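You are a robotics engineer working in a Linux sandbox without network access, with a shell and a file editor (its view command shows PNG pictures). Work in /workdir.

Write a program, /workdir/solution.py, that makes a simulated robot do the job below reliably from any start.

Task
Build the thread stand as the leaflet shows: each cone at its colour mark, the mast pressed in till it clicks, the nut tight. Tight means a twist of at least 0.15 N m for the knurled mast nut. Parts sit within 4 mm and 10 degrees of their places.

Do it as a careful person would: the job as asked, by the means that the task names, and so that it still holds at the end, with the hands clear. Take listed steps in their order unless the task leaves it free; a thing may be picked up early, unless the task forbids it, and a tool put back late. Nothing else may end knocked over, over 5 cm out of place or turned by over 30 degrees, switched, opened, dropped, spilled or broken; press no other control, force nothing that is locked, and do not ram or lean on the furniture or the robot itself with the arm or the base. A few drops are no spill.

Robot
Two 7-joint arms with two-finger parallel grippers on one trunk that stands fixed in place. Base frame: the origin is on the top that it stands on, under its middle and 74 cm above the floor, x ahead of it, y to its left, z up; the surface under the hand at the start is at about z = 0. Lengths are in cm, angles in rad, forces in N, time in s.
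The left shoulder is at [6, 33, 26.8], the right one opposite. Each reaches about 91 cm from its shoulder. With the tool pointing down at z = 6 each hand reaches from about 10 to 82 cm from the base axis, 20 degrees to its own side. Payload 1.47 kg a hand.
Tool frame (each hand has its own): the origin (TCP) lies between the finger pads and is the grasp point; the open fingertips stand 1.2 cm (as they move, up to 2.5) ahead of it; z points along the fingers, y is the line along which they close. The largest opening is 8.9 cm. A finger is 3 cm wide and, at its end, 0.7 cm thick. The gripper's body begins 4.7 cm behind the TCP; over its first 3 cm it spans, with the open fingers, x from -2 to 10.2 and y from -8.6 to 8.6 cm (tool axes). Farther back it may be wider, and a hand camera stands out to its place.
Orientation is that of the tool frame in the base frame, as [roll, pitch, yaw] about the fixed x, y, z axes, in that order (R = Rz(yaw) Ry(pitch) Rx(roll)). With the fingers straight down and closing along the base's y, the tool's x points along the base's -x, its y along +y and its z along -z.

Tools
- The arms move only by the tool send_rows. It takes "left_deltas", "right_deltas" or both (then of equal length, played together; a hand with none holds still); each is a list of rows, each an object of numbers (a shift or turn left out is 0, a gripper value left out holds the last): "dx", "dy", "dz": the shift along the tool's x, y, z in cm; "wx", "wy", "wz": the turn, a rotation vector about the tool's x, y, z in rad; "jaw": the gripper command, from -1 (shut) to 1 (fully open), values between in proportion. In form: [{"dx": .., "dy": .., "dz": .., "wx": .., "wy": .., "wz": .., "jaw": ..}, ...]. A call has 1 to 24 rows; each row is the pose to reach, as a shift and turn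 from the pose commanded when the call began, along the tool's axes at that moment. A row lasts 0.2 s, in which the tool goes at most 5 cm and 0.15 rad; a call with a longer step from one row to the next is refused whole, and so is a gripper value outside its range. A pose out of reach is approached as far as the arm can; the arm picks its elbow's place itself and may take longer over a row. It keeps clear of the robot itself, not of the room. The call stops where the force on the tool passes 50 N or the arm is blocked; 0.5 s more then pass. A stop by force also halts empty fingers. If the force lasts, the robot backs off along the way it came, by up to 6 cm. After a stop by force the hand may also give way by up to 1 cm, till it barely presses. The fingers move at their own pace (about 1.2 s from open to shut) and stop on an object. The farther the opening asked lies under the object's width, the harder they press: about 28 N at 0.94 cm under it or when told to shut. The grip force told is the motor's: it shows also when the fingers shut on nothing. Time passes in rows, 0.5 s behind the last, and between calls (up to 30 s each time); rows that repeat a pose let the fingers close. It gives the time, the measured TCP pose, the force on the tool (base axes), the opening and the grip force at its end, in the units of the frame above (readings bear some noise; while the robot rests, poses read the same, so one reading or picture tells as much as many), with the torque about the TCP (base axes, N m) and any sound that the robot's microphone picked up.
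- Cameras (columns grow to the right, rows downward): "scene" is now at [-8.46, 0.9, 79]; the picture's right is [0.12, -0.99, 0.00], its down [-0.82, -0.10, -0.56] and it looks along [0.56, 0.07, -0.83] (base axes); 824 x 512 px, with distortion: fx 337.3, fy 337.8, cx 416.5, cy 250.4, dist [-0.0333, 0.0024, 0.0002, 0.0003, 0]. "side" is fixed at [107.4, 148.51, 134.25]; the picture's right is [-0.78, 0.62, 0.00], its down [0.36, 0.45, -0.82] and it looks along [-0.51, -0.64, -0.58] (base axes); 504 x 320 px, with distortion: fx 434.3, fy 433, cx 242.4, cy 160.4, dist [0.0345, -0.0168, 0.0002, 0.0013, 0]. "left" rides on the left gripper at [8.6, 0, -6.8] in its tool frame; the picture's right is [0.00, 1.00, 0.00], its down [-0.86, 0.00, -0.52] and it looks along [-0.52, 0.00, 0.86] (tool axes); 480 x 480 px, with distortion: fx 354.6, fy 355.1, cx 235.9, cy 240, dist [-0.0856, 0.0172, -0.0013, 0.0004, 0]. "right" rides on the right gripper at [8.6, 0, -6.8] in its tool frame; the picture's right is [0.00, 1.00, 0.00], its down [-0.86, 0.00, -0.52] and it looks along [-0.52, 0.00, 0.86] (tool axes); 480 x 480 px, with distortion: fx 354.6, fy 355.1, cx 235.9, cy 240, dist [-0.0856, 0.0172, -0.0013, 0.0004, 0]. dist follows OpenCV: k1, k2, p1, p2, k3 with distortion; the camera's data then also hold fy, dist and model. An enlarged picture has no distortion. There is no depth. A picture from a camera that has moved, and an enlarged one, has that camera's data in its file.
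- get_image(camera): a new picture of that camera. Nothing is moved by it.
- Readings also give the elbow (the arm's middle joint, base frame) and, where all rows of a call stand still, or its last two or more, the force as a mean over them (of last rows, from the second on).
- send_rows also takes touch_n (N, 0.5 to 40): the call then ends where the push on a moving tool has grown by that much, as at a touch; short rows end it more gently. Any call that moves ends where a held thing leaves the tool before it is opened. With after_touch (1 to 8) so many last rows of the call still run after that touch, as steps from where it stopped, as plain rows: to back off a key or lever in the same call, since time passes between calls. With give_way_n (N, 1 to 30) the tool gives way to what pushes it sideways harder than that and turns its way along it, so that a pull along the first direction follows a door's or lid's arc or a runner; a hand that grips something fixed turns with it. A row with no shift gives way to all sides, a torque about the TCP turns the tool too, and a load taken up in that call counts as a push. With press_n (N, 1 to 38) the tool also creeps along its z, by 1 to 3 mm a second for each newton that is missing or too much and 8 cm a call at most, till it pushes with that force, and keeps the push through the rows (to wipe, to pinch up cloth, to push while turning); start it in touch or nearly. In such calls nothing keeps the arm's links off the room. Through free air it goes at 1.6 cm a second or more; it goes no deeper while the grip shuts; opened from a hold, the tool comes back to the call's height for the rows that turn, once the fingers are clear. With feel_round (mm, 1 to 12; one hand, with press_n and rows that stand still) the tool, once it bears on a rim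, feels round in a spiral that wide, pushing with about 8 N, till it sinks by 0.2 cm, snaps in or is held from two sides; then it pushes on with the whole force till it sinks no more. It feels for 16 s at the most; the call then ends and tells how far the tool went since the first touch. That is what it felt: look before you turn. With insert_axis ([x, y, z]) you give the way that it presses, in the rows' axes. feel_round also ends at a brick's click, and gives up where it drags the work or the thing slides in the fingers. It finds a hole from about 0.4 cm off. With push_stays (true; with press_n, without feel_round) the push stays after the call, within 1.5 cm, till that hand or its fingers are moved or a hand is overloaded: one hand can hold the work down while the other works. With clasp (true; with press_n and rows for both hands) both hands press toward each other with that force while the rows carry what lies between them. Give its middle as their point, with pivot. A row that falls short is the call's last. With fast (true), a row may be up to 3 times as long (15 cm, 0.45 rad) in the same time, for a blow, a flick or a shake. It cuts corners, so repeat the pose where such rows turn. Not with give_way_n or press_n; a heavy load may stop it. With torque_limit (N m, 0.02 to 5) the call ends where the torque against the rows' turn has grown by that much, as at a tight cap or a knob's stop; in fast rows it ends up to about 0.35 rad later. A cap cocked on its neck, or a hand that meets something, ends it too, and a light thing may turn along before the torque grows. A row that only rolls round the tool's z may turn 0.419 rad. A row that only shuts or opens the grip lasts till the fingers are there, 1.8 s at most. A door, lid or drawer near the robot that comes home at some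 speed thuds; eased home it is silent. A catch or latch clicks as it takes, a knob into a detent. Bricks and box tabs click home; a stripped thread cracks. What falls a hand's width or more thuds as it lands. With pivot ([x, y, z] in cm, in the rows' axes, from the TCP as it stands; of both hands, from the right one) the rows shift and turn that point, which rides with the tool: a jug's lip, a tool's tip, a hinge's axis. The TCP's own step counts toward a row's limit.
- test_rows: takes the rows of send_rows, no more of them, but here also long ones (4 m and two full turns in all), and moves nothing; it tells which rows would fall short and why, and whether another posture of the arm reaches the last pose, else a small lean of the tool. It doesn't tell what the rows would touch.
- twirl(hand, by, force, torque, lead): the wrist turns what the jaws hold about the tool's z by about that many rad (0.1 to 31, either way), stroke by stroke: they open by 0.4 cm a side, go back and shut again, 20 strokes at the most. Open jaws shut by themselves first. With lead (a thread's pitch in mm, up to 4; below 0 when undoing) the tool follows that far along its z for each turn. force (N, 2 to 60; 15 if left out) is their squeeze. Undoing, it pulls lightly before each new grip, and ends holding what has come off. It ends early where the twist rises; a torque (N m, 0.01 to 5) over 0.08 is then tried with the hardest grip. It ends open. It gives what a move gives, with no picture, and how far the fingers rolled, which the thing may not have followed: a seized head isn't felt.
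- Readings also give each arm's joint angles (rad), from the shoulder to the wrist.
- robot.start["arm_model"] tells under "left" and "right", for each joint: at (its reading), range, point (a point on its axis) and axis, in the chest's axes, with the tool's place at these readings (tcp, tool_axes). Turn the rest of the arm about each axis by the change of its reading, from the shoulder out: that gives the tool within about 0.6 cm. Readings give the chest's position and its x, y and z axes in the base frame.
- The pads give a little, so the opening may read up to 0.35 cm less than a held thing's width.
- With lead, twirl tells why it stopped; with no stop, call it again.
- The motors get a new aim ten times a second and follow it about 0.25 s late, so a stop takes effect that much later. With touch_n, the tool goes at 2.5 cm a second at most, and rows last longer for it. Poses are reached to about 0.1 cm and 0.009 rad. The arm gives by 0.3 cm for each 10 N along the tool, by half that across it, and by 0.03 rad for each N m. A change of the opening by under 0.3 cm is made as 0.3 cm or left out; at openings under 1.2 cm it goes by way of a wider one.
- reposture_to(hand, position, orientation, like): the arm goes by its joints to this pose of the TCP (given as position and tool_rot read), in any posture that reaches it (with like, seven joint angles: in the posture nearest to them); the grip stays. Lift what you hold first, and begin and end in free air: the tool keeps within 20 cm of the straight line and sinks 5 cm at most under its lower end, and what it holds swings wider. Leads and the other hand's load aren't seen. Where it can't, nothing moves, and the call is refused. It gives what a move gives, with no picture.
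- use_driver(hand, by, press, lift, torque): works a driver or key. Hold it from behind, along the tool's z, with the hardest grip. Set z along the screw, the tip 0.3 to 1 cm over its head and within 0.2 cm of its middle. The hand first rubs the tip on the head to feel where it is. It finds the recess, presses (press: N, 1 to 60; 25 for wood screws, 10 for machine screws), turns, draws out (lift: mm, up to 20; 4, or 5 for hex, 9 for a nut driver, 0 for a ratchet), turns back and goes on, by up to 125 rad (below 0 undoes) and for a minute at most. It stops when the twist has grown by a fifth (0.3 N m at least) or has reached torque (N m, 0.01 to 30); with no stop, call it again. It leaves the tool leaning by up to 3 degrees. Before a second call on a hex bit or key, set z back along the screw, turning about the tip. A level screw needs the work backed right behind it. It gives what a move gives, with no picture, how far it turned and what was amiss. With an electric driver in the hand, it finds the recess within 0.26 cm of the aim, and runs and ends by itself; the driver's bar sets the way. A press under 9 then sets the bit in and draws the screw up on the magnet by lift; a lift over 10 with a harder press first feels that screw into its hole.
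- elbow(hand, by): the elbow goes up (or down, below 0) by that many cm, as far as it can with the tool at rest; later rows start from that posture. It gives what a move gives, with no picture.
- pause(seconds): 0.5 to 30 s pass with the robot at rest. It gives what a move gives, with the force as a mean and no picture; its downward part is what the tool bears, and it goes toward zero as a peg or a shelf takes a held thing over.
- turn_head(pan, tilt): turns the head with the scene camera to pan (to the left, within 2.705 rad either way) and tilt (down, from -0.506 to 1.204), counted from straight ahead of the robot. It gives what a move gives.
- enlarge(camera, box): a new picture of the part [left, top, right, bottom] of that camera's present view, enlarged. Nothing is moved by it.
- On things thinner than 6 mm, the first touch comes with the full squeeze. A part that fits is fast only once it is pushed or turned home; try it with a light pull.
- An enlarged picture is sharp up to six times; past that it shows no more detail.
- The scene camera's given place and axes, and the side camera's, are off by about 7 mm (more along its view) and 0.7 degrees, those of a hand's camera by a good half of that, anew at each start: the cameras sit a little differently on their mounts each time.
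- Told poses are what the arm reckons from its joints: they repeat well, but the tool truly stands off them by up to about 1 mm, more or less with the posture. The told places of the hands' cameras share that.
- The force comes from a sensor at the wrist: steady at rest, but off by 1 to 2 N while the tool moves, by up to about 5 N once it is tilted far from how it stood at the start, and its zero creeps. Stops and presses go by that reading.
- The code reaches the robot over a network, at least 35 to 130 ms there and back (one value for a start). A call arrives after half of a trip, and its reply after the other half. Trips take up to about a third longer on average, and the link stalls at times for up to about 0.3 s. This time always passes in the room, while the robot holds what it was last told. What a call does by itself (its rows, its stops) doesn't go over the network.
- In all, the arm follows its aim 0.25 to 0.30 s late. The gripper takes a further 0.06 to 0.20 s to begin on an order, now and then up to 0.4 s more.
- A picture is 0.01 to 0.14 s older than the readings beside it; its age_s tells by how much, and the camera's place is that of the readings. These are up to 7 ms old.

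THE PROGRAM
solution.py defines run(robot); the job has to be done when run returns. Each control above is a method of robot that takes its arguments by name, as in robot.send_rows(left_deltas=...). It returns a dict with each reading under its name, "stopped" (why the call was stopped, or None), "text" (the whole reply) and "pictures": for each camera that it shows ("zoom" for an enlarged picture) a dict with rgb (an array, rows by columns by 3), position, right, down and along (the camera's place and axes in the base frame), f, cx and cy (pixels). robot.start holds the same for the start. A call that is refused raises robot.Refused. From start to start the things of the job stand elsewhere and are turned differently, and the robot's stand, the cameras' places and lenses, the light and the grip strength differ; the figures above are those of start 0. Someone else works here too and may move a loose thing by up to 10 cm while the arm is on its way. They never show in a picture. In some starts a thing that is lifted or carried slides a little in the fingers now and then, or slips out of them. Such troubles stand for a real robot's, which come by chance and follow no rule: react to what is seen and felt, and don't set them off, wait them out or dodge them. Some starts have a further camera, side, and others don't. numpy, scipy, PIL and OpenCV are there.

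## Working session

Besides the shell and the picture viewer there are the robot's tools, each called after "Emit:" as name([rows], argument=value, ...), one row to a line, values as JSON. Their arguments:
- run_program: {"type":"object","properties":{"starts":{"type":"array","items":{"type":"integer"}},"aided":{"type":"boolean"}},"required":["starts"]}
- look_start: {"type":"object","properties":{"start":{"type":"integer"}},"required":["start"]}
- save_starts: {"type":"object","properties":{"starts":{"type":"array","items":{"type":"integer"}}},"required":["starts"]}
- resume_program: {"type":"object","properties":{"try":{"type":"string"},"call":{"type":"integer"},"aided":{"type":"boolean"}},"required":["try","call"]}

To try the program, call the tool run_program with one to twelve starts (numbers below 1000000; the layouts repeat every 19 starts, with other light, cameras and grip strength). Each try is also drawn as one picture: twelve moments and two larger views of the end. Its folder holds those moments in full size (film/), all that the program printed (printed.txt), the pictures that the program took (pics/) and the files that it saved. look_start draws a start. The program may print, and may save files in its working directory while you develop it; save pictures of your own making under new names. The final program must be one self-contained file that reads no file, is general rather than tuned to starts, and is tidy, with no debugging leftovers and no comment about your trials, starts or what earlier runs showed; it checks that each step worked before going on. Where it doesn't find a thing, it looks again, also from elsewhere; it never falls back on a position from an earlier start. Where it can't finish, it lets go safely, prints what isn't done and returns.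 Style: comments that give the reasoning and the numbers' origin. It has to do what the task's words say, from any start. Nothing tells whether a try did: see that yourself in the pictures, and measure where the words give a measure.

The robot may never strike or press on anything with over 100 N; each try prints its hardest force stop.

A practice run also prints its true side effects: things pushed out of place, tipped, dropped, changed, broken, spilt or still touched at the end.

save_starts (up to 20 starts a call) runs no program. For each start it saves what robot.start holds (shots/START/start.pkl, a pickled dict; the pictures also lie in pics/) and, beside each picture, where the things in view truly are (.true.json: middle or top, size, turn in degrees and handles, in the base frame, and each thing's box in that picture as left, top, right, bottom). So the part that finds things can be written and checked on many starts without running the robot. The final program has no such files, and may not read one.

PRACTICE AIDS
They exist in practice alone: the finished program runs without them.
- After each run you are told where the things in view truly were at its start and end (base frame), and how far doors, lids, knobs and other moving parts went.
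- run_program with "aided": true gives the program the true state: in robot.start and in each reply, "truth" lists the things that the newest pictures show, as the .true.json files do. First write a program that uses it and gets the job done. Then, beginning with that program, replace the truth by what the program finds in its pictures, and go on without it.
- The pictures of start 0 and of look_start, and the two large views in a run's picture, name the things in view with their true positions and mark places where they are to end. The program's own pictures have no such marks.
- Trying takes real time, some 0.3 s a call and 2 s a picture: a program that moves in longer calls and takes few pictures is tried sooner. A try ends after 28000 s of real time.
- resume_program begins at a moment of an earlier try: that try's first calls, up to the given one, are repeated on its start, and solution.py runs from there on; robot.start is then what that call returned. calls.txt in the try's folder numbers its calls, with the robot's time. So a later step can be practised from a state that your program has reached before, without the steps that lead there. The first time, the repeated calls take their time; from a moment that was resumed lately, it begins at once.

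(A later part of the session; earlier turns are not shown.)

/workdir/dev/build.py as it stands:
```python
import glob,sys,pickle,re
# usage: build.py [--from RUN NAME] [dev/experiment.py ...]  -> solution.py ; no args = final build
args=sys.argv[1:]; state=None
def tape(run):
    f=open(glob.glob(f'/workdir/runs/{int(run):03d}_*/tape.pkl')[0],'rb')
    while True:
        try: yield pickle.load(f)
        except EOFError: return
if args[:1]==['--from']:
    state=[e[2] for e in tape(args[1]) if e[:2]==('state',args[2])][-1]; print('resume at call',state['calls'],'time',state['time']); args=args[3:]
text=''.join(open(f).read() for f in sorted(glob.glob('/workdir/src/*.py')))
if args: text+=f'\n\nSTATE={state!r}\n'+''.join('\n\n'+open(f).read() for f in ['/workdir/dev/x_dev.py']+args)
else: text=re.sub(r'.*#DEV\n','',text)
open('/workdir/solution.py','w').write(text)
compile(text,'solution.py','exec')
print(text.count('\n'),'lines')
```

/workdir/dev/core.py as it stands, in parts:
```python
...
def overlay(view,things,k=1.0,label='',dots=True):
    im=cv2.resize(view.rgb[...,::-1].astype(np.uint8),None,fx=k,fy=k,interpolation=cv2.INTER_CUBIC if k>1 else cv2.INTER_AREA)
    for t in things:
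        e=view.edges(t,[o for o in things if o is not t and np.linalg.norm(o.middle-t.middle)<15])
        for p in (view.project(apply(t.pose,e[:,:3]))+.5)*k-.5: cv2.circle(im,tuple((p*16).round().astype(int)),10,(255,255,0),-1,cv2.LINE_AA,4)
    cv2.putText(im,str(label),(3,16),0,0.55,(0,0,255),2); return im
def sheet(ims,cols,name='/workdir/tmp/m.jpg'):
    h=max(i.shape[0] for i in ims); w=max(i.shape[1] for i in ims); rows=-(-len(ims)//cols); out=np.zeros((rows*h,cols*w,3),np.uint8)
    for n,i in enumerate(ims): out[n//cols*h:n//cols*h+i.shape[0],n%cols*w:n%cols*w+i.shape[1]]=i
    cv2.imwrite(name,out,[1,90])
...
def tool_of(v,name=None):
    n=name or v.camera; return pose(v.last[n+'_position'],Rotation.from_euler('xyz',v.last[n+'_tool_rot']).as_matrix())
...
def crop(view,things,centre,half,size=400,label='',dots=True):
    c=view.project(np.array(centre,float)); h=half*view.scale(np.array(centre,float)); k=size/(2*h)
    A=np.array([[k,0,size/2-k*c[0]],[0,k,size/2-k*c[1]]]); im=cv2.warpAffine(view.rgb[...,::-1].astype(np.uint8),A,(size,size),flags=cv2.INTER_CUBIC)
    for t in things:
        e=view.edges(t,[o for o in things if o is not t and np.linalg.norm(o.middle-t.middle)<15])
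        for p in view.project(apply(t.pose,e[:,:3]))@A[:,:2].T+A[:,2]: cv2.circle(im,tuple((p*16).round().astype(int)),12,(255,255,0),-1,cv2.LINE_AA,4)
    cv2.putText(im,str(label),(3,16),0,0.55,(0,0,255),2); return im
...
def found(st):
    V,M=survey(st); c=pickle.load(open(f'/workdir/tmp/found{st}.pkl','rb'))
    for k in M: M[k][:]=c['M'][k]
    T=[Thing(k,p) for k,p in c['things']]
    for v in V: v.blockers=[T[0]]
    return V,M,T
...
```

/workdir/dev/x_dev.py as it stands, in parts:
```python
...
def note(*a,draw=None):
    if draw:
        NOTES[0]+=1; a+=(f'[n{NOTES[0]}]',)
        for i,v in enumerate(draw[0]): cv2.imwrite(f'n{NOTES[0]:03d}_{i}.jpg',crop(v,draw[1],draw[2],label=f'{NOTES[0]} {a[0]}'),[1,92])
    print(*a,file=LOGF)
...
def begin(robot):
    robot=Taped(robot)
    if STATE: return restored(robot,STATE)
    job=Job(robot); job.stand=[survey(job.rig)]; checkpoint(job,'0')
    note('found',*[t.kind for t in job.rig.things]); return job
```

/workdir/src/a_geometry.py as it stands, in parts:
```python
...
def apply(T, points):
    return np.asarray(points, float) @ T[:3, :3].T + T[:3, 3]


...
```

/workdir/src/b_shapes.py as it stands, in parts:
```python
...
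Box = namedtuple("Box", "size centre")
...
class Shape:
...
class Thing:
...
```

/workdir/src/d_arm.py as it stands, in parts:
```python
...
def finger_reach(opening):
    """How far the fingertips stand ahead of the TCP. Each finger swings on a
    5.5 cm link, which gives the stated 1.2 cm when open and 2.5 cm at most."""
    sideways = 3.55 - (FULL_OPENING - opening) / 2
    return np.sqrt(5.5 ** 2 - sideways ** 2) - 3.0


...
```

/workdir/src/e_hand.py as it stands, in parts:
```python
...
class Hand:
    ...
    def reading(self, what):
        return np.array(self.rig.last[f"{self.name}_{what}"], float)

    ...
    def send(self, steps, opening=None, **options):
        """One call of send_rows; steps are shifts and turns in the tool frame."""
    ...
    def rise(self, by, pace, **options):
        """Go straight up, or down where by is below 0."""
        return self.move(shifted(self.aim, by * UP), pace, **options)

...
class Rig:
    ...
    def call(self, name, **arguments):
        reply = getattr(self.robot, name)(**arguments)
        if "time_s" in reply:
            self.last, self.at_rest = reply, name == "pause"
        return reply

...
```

View /workdir/tmp/m.jpg

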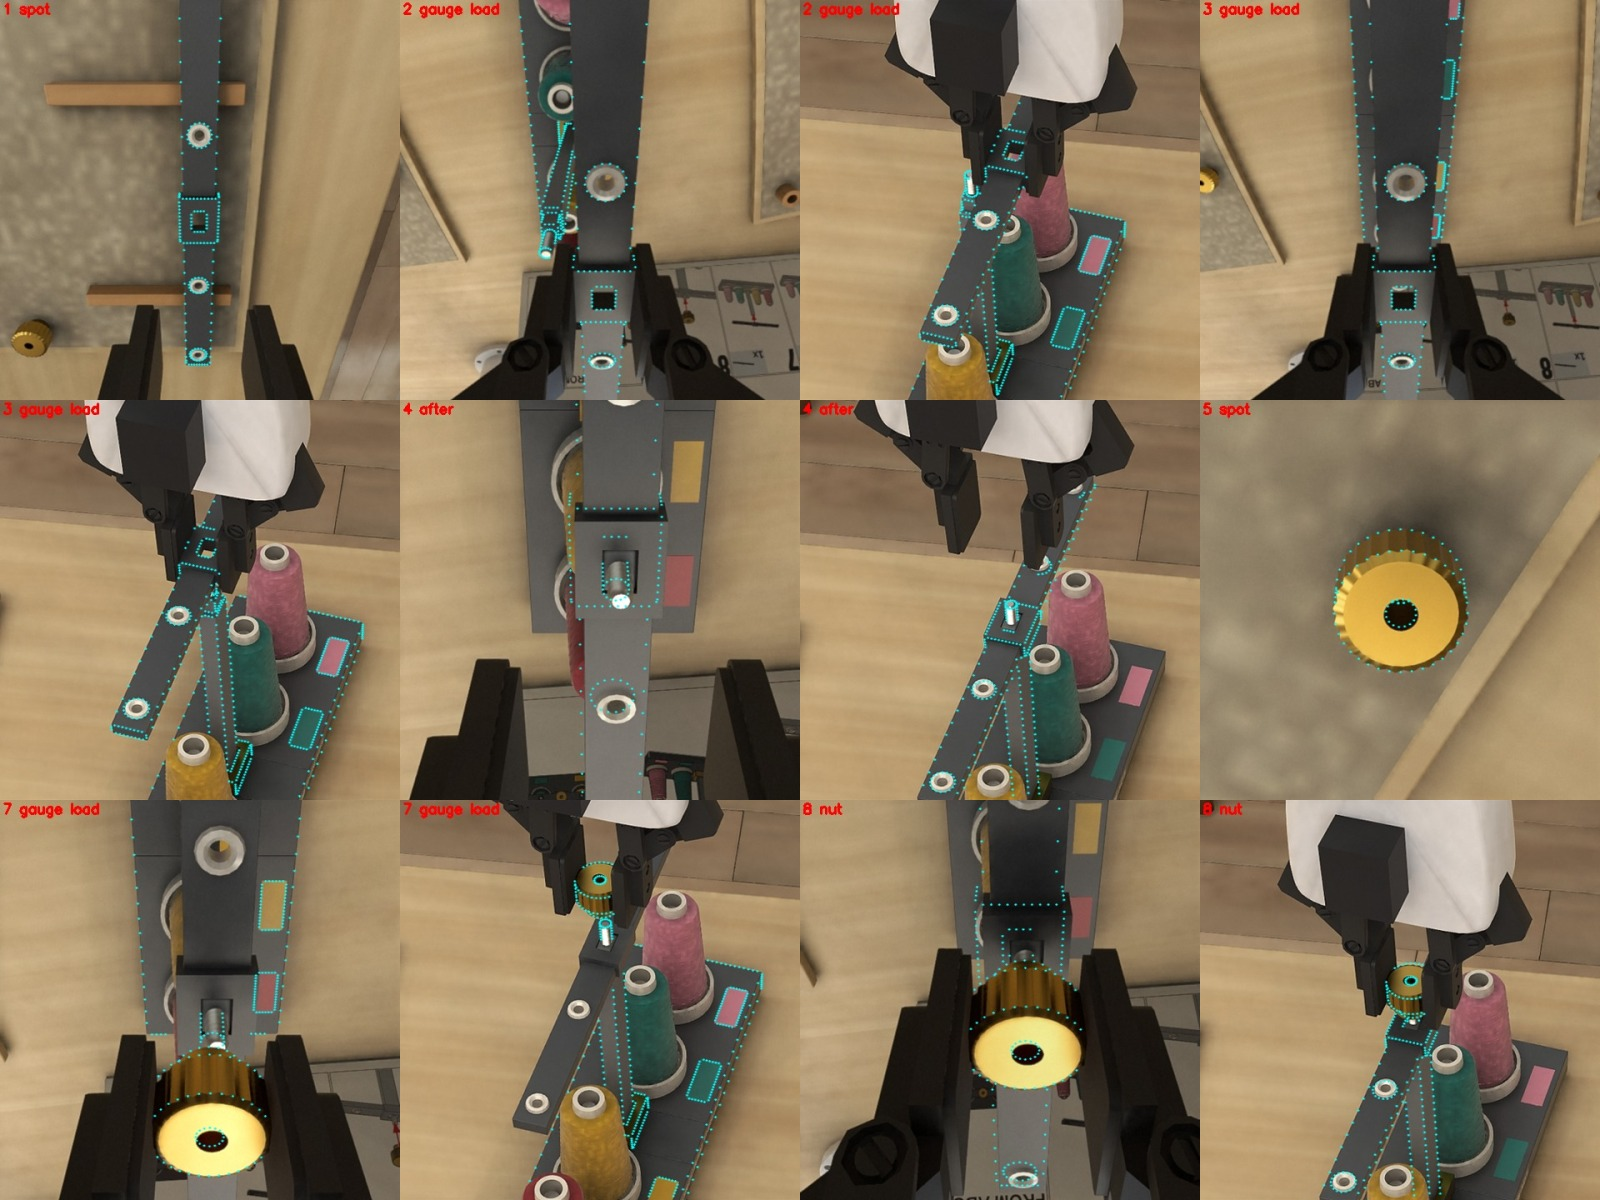

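```bash
cd /workdir
cat > dev/x_e3.py <<'E'
def run(robot):
    job=begin(robot); rig=job.rig; base=job.stand[0]; mast=job.stand[17]; hand=rig.hands[0]
    for h in rig.hands: h.aim=h.tool
    def tr():
        r=rig.robot.get_image(camera='scene'); note('  truth',[{k:t[k] for k in t if k not in('box',)} for t in r.get('truth',[]) if 'nut' in t['name'] or (not CALLS[0]>664 and ('mast' in t['name'] or 'guide' in t['name']))],hand.reading('torque'))
    tr()
    for i in range(3):
        hand.send([np.r_[0,0,0,0,0,0.2*(k+1)] for k in range(5)],press_n=4); tr()
    hand.rise(-0.0,0.1); hand.rise(0.6,0.06,touch_n=5); tr()
    hand.send([np.zeros(6)]*6,press_n=2); tr()
    for i in range(5):
        r=rig.call('twirl',hand='left',by=12.0,force=15,torque=0.2,lead=1.0); tr()
        if i==0: note(r['text'])
E
python3 dev/build.py --from 15 nut_on dev/x_e1.py dev/x_e3.py
```

```text
resume at call 662 time 1025.3
1727 lines
```

Emit:
resume_program(try="015_start0", call=662, aided=true)

```text
start 0: the program ran to its end; ended at 1218 s after 22 calls; force stops 0; side effects: none; picture: runs/016_start0/film.png
truly, at the start (base frame, cm): thread stand base middle [47.2, 12.7, 1.8], turned -9.0 degrees; spool pin middle [38.5, -28.2, 5.7], turned 96.0 degrees; white cone saucer middle [62.5, -27.7, 1.8], turned 79.0 degrees; black cone holder middle [43.5, -14.5, 2.9], turned 65.0 degrees; red thread cone middle [35.7, 46.9, 5.3], turned 92.0 degrees; spool pin middle [37.8, -21.9, 5.7], turned 96.0 degrees; white cone saucer middle [58.5, -7.8, 1.8], turned 28.0 degrees; black cone holder middle [41.5, -35.0, 1.1], turned -178.0 degrees; yellow thread cone middle [36.1, 37.9, 5.3], turned 153.0 degrees; spool pin middle [37.2, -15.5, 5.7], turned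 96.0 degrees; white cone saucer middle [51.4, -22.1, 1.8], turned 84.0 degrees; black cone holder middle [42.4, -25.4, 2.9], turned 68.0 degrees; teal thread cone middle [38.7, 53.4, 5.3], turned -105.0 degrees; spool pin middle [36.5, -9.1, 5.7], turned 96.0 degrees; white cone saucer middle [59.2, -18.4, 1.8], turned 33.0 degrees; black cone holder middle [30.5, -24.0, 1.1], turned -57.0 degrees
truly, at the end (base frame, cm): thread stand base middle [47.2, 12.7, 1.8], turned -9.0 degrees; white cone saucer middle [42.6, 13.9, 2.7], turned 144.0 degrees; red thread cone middle [36.4, 14.9, 6.5], turned 52.0 degrees; spool pin middle [42.6, 13.9, 5.3], turned 141.0 degrees; white cone saucer middle [36.4, 14.9, 2.7], turned 63.0 degrees; yellow thread cone middle [42.6, 13.9, 6.5], turned 129.0 degrees; spool pin middle [51.9, 12.5, 5.3], turned 144.0 degrees; white cone saucer middle [58.1, 11.5, 2.7], turned 119.0 degrees; teal thread cone middle [51.9, 12.4, 6.5], turned -159.0 degrees; spool pin middle [58.1, 11.5, 5.3], turned 111.0 degrees; white cone saucer middle [51.9, 12.4, 2.7], turned 70.0 degrees; pink thread cone middle [58.1, 11.4, 6.5], turned 59.0 degrees; thread guide bar middle [47.2, 13.2, 17.8], turned -9.0 degrees; thread stand mast middle [47.3, 13.2, 10.2], turned 171.0 degrees; knurled mast nut middle [47.3, 13.2, 19.3], turned -75.0 degrees; thread stand leaflet middle [17.4, 3.6, 13.3], turned 86.0 degrees
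```

```bash
cd /workdir; grep -v "^left_\|^right_\|^chest\|^head" runs/016_start0/log.txt | cut -c1-620; cat runs/016_start0/printed.txt | tail
```

```text
  truth [{'name': 'thread guide bar', 'centre': [47.3, 13.2, 17.8], 'size': [24.4, 2.2, 1.0], 'yaw': -9.0, 'tilt': 0, 'foot_top_z': [17.3, 18.3]}, {'name': 'thread stand mast', 'centre': [47.3, 13.2, 10.2], 'size': [1.8, 1.0, 18.7], 'yaw': 171.0, 'tilt': 0, 'foot_top_z': [0.8, 19.6]}, {'name': 'knurled mast nut', 'centre': [47.3, 13.3, 20.1], 'size': [2.6, 2.6, 2.0], 'yaw': -52.0, 'tilt': 1, 'foot_top_z': [19.1, 21.2]}] [-0.01  0.05 -0.02]
   #664 1027.6s l send_ 5 [0. 0. 0.] {'press_n': 4} p [47.36 13.25 21.69] F [-4.7 -0.6  3.6] w 2.52 25.0 
   aim reset [0.69 0.68 2.31] [ 1.97 -3.9  -1.19]
  truth [{'name': 'knurled mast nut', 'centre': [47.3, 13.2, 19.9], 'size': [2.6, 2.6, 2.0], 'yaw': -109.0, 'tilt': 0, 'foot_top_z': [18.9, 20.9]}] [0.07 0.04 0.  ]
   #666 1029.3s l send_ 5 [0. 0. 0.] {'press_n': 4} p [47.36 13.26 21.67] F [-4.5 -1.2  3.5] w 2.52 25.0 
  truth [{'name': 'knurled mast nut', 'centre': [47.3, 13.2, 19.9], 'size': [2.6, 2.6, 2.0], 'yaw': -168.0, 'tilt': 0, 'foot_top_z': [18.9, 20.9]}] [0.02 0.06 0.  ]
   #668 1031.1s l send_ 5 [0. 0. 0.] {'press_n': 4} p [47.36 13.26 21.64] F [-5.1 -2.   3.5] w 2.52 24.4 
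  truth [{'name': 'knurled mast nut', 'centre': [47.3, 13.2, 19.9], 'size': [2.6, 2.6, 2.0], 'yaw': 135.0, 'tilt': 0, 'foot_top_z': [18.9, 20.9]}] [0.06 0.03 0.  ]
   #670 1032.0s l send_ 1 [0. 0. 0.]  p [47.36 13.26 21.64] F [-4.9 -1.8  3.7] w 2.52 25.0 
   #671 1034.2s l send_ 11 [ 0.01  0.   -0.6 ] {'touch_n': 5} p [47.36 13.26 21.64] F [-3.3 -1.5  0.2] w 2.52 24.5 stopped in row 8 (left hand): TOUCH
  truth [{'name': 'knurled mast nut', 'centre': [47.3, 13.2, 19.9], 'size': [2.6, 2.6, 2.0], 'yaw': 135.0, 'tilt': 0, 'foot_top_z': [18.9, 20.9]}] [0.01 0.07 0.  ]
   #673 1036.3s l send_ 6 [0. 0. 0.] {'press_n': 2} p [47.36 13.26 21.64] F [-3.9 -2.3  1.8] w 2.52 24.7 
  truth [{'name': 'knurled mast nut', 'centre': [47.3, 13.2, 19.9], 'size': [2.6, 2.6, 2.0], 'yaw': 135.0, 'tilt': 0, 'foot_top_z': [18.9, 20.9]}] [-0.01  0.09  0.  ]
   #675 1086.7s l twirl 1 [] {'by': 12.0, 'force': 15, 'torque': 0.2, 'lead': 1.0} p [47.33 13.22 21.52] F [ 0.3 -0.3 -0.5] w 3.81 0.1  fingers rolled: 12.008 strokes: 5
  truth [{'name': 'knurled mast nut', 'centre': [47.3, 13.2, 19.7], 'size': [2.6, 2.6, 2.0], 'yaw': 164.0, 'tilt': 0, 'foot_top_z': [18.7, 20.7]}] [ 0.02  0.04 -0.02]
time_s: 1086.7
fingers rolled: 12.008
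strokes: 5
   #677 1136.7s l twirl 1 [] {'by': 12.0, 'force': 15, 'torque': 0.2, 'lead': 1.0} p [47.36 13.21 21.33] F [ 0.1 -0.3 -0.3] w 3.81 0.0  fingers rolled: 12.008 strokes: 5
  truth [{'name': 'knurled mast nut', 'centre': [47.3, 13.2, 19.5], 'size': [2.6, 2.6, 2.0], 'yaw': -164.0, 'tilt': 0, 'foot_top_z': [18.5, 20.5]}] [ 0.01  0.02 -0.01]
   #679 1193.6s l twirl 1 [] {'by': 12.0, 'force': 15, 'torque': 0.2, 'lead': 1.0} p [47.37 13.2  21.14] F [-0.1 -0.2 -0.2] w 3.81 0.1 the twist at the wrist rose to the torque asked for fingers rolled: 10.873 strokes: 6
  truth [{'name': 'knurled mast nut', 'centre': [47.3, 13.2, 19.3], 'size': [2.6, 2.6, 2.0], 'yaw': -74.0, 'tilt': 0, 'foot_top_z': [18.3, 20.3]}] [ 0.01 -0.01 -0.01]
   #681 1205.6s l twirl 1 [] {'by': 12.0, 'force': 15, 'torque': 0.2, 'lead': 1.0} p [47.4  13.2  21.12] F [ 0.  -0.5 -0.2] w 3.81 0.1 the twist at the wrist rose to the torque asked for fingers rolled: 0.0 strokes: 2
  truth [{'name': 'knurled mast nut', 'centre': [47.3, 13.2, 19.3], 'size': [2.6, 2.6, 2.0], 'yaw': -74.0, 'tilt': 0, 'foot_top_z': [18.3, 20.3]}] [ 0.04  0.   -0.02]
   #683 1218.0s l twirl 1 [] {'by': 12.0, 'force': 15, 'torque': 0.2, 'lead': 1.0} p [47.42 13.19 21.11] F [-0.2 -0.4 -0.2] w 3.81 0.1 the twist at the wrist rose to the torque asked for fingers rolled: 0.0 strokes: 2
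  truth [{'name': 'knurled mast nut', 'centre': [47.3, 13.2, 19.3], 'size': [2.6, 2.6, 2.0], 'yaw': -75.0, 'tilt': 0, 'foot_top_z': [18.3, 20.3]}] [ 0.02 -0.02 -0.02]
```

```bash
cd /workdir
ls -l --time-style=full-iso runs/012_start0/n001_0.jpg runs/012_start0/n040_0.jpg runs/010_start0/n001_0.jpg runs/016_start0/log.txt runs/016_start0/tape.pkl | cut -c30-
cat > dev/t_fing.py <<'E'
exec(open('/workdir/dev/core.py').read())
def fingers(opening):
    half,tip=opening/2,finger_reach(opening)
    return Shape(boxes=[Box((3.2,.7,4.2),(0,s*(half+.35),tip-2.1)) for s in (1,-1)]+[Box((1.6,.65,3.0),(0,s*(half+1.02),tip-2.35)) for s in (1,-1)])
ims=[]
for st in (0,5):
    V,M,T=found(st)
    for cam in ('left','right'):
        v=[v for v in V if v.camera==cam and v.tag=='board'][0]; v.balls=None; v.blockers=[]
        f=Thing('fingers',tool_of(v),fingers(v.last[cam+'_gripper_width']))
        for s in (1,-1): ims.append(crop(v,[f],apply(f.pose,(0,s*4.6,0)),2.2,400,f'{st}{cam}'))
        if st==0 and cam=='left': cv2.imwrite('tmp/m2.jpg',overlay(v,[f],1.5))
sheet(ims,4)
E
python3 dev/t_fing.py
```

```text
580 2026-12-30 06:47:17.956652340 +0000 runs/010_start0/n001_0.jpg
311 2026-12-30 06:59:06.865927296 +0000 runs/012_start0/n001_0.jpg
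613 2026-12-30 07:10:05.312479071 +0000 runs/012_start0/n040_0.jpg
676 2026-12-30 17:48:44.318870070 +0000 runs/016_start0/log.txt
259 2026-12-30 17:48:44.318870070 +0000 runs/016_start0/tape.pkl
```

View /workdir/tmp/m.jpg

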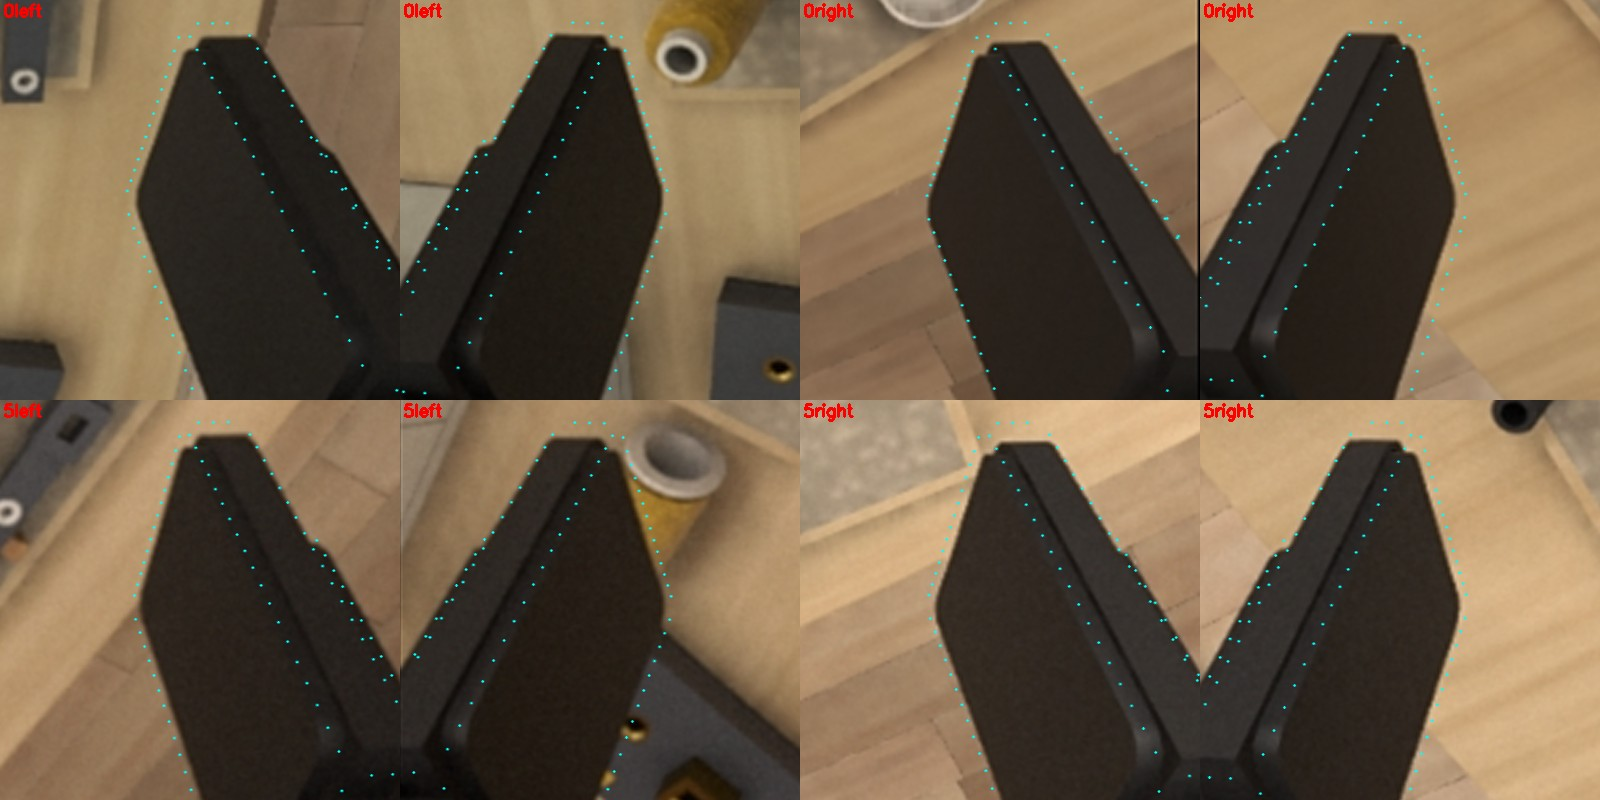

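```bash
cd /workdir && ls -la . src dev && wc -l src/*.py
```

```text
.:
total 140
drwxr-xr-x  9 agent agent   4096 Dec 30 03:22 .
drwxr-xr-x 22 root  root    4096 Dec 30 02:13 ..
drwxr-xr-x  2 agent agent   4096 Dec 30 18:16 dev
drwxr-xr-x  2 agent agent   4096 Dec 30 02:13 pics
drwxr-xr-x 34 agent agent   4096 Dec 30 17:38 runs
drwxr-xr-x 21 agent agent   4096 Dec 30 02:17 shots
-rw-r--r--  1 agent agent 101679 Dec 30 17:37 solution.py
drwxr-xr-x  2 agent agent   4096 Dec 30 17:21 src
drwxr-xr-x  3 agent agent   4096 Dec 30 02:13 start0
drwxr-xr-x  2 agent agent   4096 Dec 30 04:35 tmp

dev:
total 192
drwxr-xr-x 2 agent agent  4096 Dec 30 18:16 .
drwxr-xr-x 9 agent agent  4096 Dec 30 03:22 ..
-rw-r--r-- 1 agent agent   839 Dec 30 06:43 build.py
-rw-r--r-- 1 agent agent  2873 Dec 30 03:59 bundle.py
-rw-r--r-- 1 agent agent 46745 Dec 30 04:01 cal.pkl
-rw-r--r-- 1 agent agent   384 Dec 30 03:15 cal4.npy
-rw-r--r-- 1 agent agent  4273 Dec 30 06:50 core.py
-rw-r--r-- 1 agent agent  2204 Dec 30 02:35 lib0.py
-rw-r--r-- 1 agent agent   679 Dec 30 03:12 m1.py
-rw-r--r-- 1 agent agent  2367 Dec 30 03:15 m2.py
-rw-r--r-- 1 agent agent   818 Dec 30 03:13 m3.py
-rw-r--r-- 1 agent agent   623 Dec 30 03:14 m4.py
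-rw-r--r-- 1 agent agent  3225 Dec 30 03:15 m5.py
-rw-r--r-- 1 agent agent  1562 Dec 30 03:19 m6.py
-rw-r--r-- 1 agent agent  1023 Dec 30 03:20 m7.py
-rw-r--r-- 1 agent agent  4379 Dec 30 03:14 meas.py
-rw-r--r-- 1 agent agent   733 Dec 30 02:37 mont.py
-rw-r--r-- 1 agent agent   558 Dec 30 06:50 n.py
-rw-r--r-- 1 agent agent  1172 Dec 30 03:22 t_arm.py
-rw-r--r-- 1 agent agent  1339 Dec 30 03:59 t_base.py
-rw-r--r-- 1 agent agent  1862 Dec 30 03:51 t_cal.py
-rw-r--r-- 1 agent agent  1502 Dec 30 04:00 t_cal2.py
-rw-r--r-- 1 agent agent  1869 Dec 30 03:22 t_carve.py
-rw-r--r-- 1 agent agent  2679 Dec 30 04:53 t_find.py
-rw-r--r-- 1 agent agent   692 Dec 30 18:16 t_fing.py
-rw-r--r-- 1 agent agent   682 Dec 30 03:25 t_leaf.py
-rw-r--r-- 1 agent agent   934 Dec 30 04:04 t_plan.py
-rw-r--r-- 1 agent agent  1769 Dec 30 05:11 t_plan2.py
-rw-r--r-- 1 agent agent   546 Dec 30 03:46 x_common.py
-rw-r--r-- 1 agent agent  4519 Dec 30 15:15 x_dev.py
-rw-r--r-- 1 agent agent  2234 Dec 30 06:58 x_e1.py
-rw-r--r-- 1 agent agent   732 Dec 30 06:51 x_e2.py
-rw-r--r-- 1 agent agent   769 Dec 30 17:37 x_e3.py
-rw-r--r-- 1 agent agent  2091 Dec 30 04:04 x_survey.py

src:
total 108
drwxr-xr-x 2 agent agent  4096 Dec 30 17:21 .
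drwxr-xr-x 9 agent agent  4096 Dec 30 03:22 ..
-rw-r--r-- 1 agent agent  2366 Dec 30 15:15 a_geometry.py
-rw-r--r-- 1 agent agent  8760 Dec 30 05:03 b_shapes.py
-rw-r--r-- 1 agent agent 13768 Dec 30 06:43 c_vision.py
-rw-r--r-- 1 agent agent  8503 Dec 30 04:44 d_arm.py
-rw-r--r-- 1 agent agent 16041 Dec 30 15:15 e_hand.py
-rw-r--r-- 1 agent agent 12539 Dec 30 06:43 f_find.py
-rw-r--r-- 1 agent agent  9709 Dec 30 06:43 g_plan.py
-rw-r--r-- 1 agent agent  6365 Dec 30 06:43 h_track.py
-rw-r--r-- 1 agent agent  4014 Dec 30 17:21 i_job.py
   87 src/a_geometry.py
  163 src/b_shapes.py
  257 src/c_vision.py
  158 src/d_arm.py
  327 src/e_hand.py
  232 src/f_find.py
  190 src/g_plan.py
  118 src/h_track.py
   84 src/i_job.py
 1616 total
```

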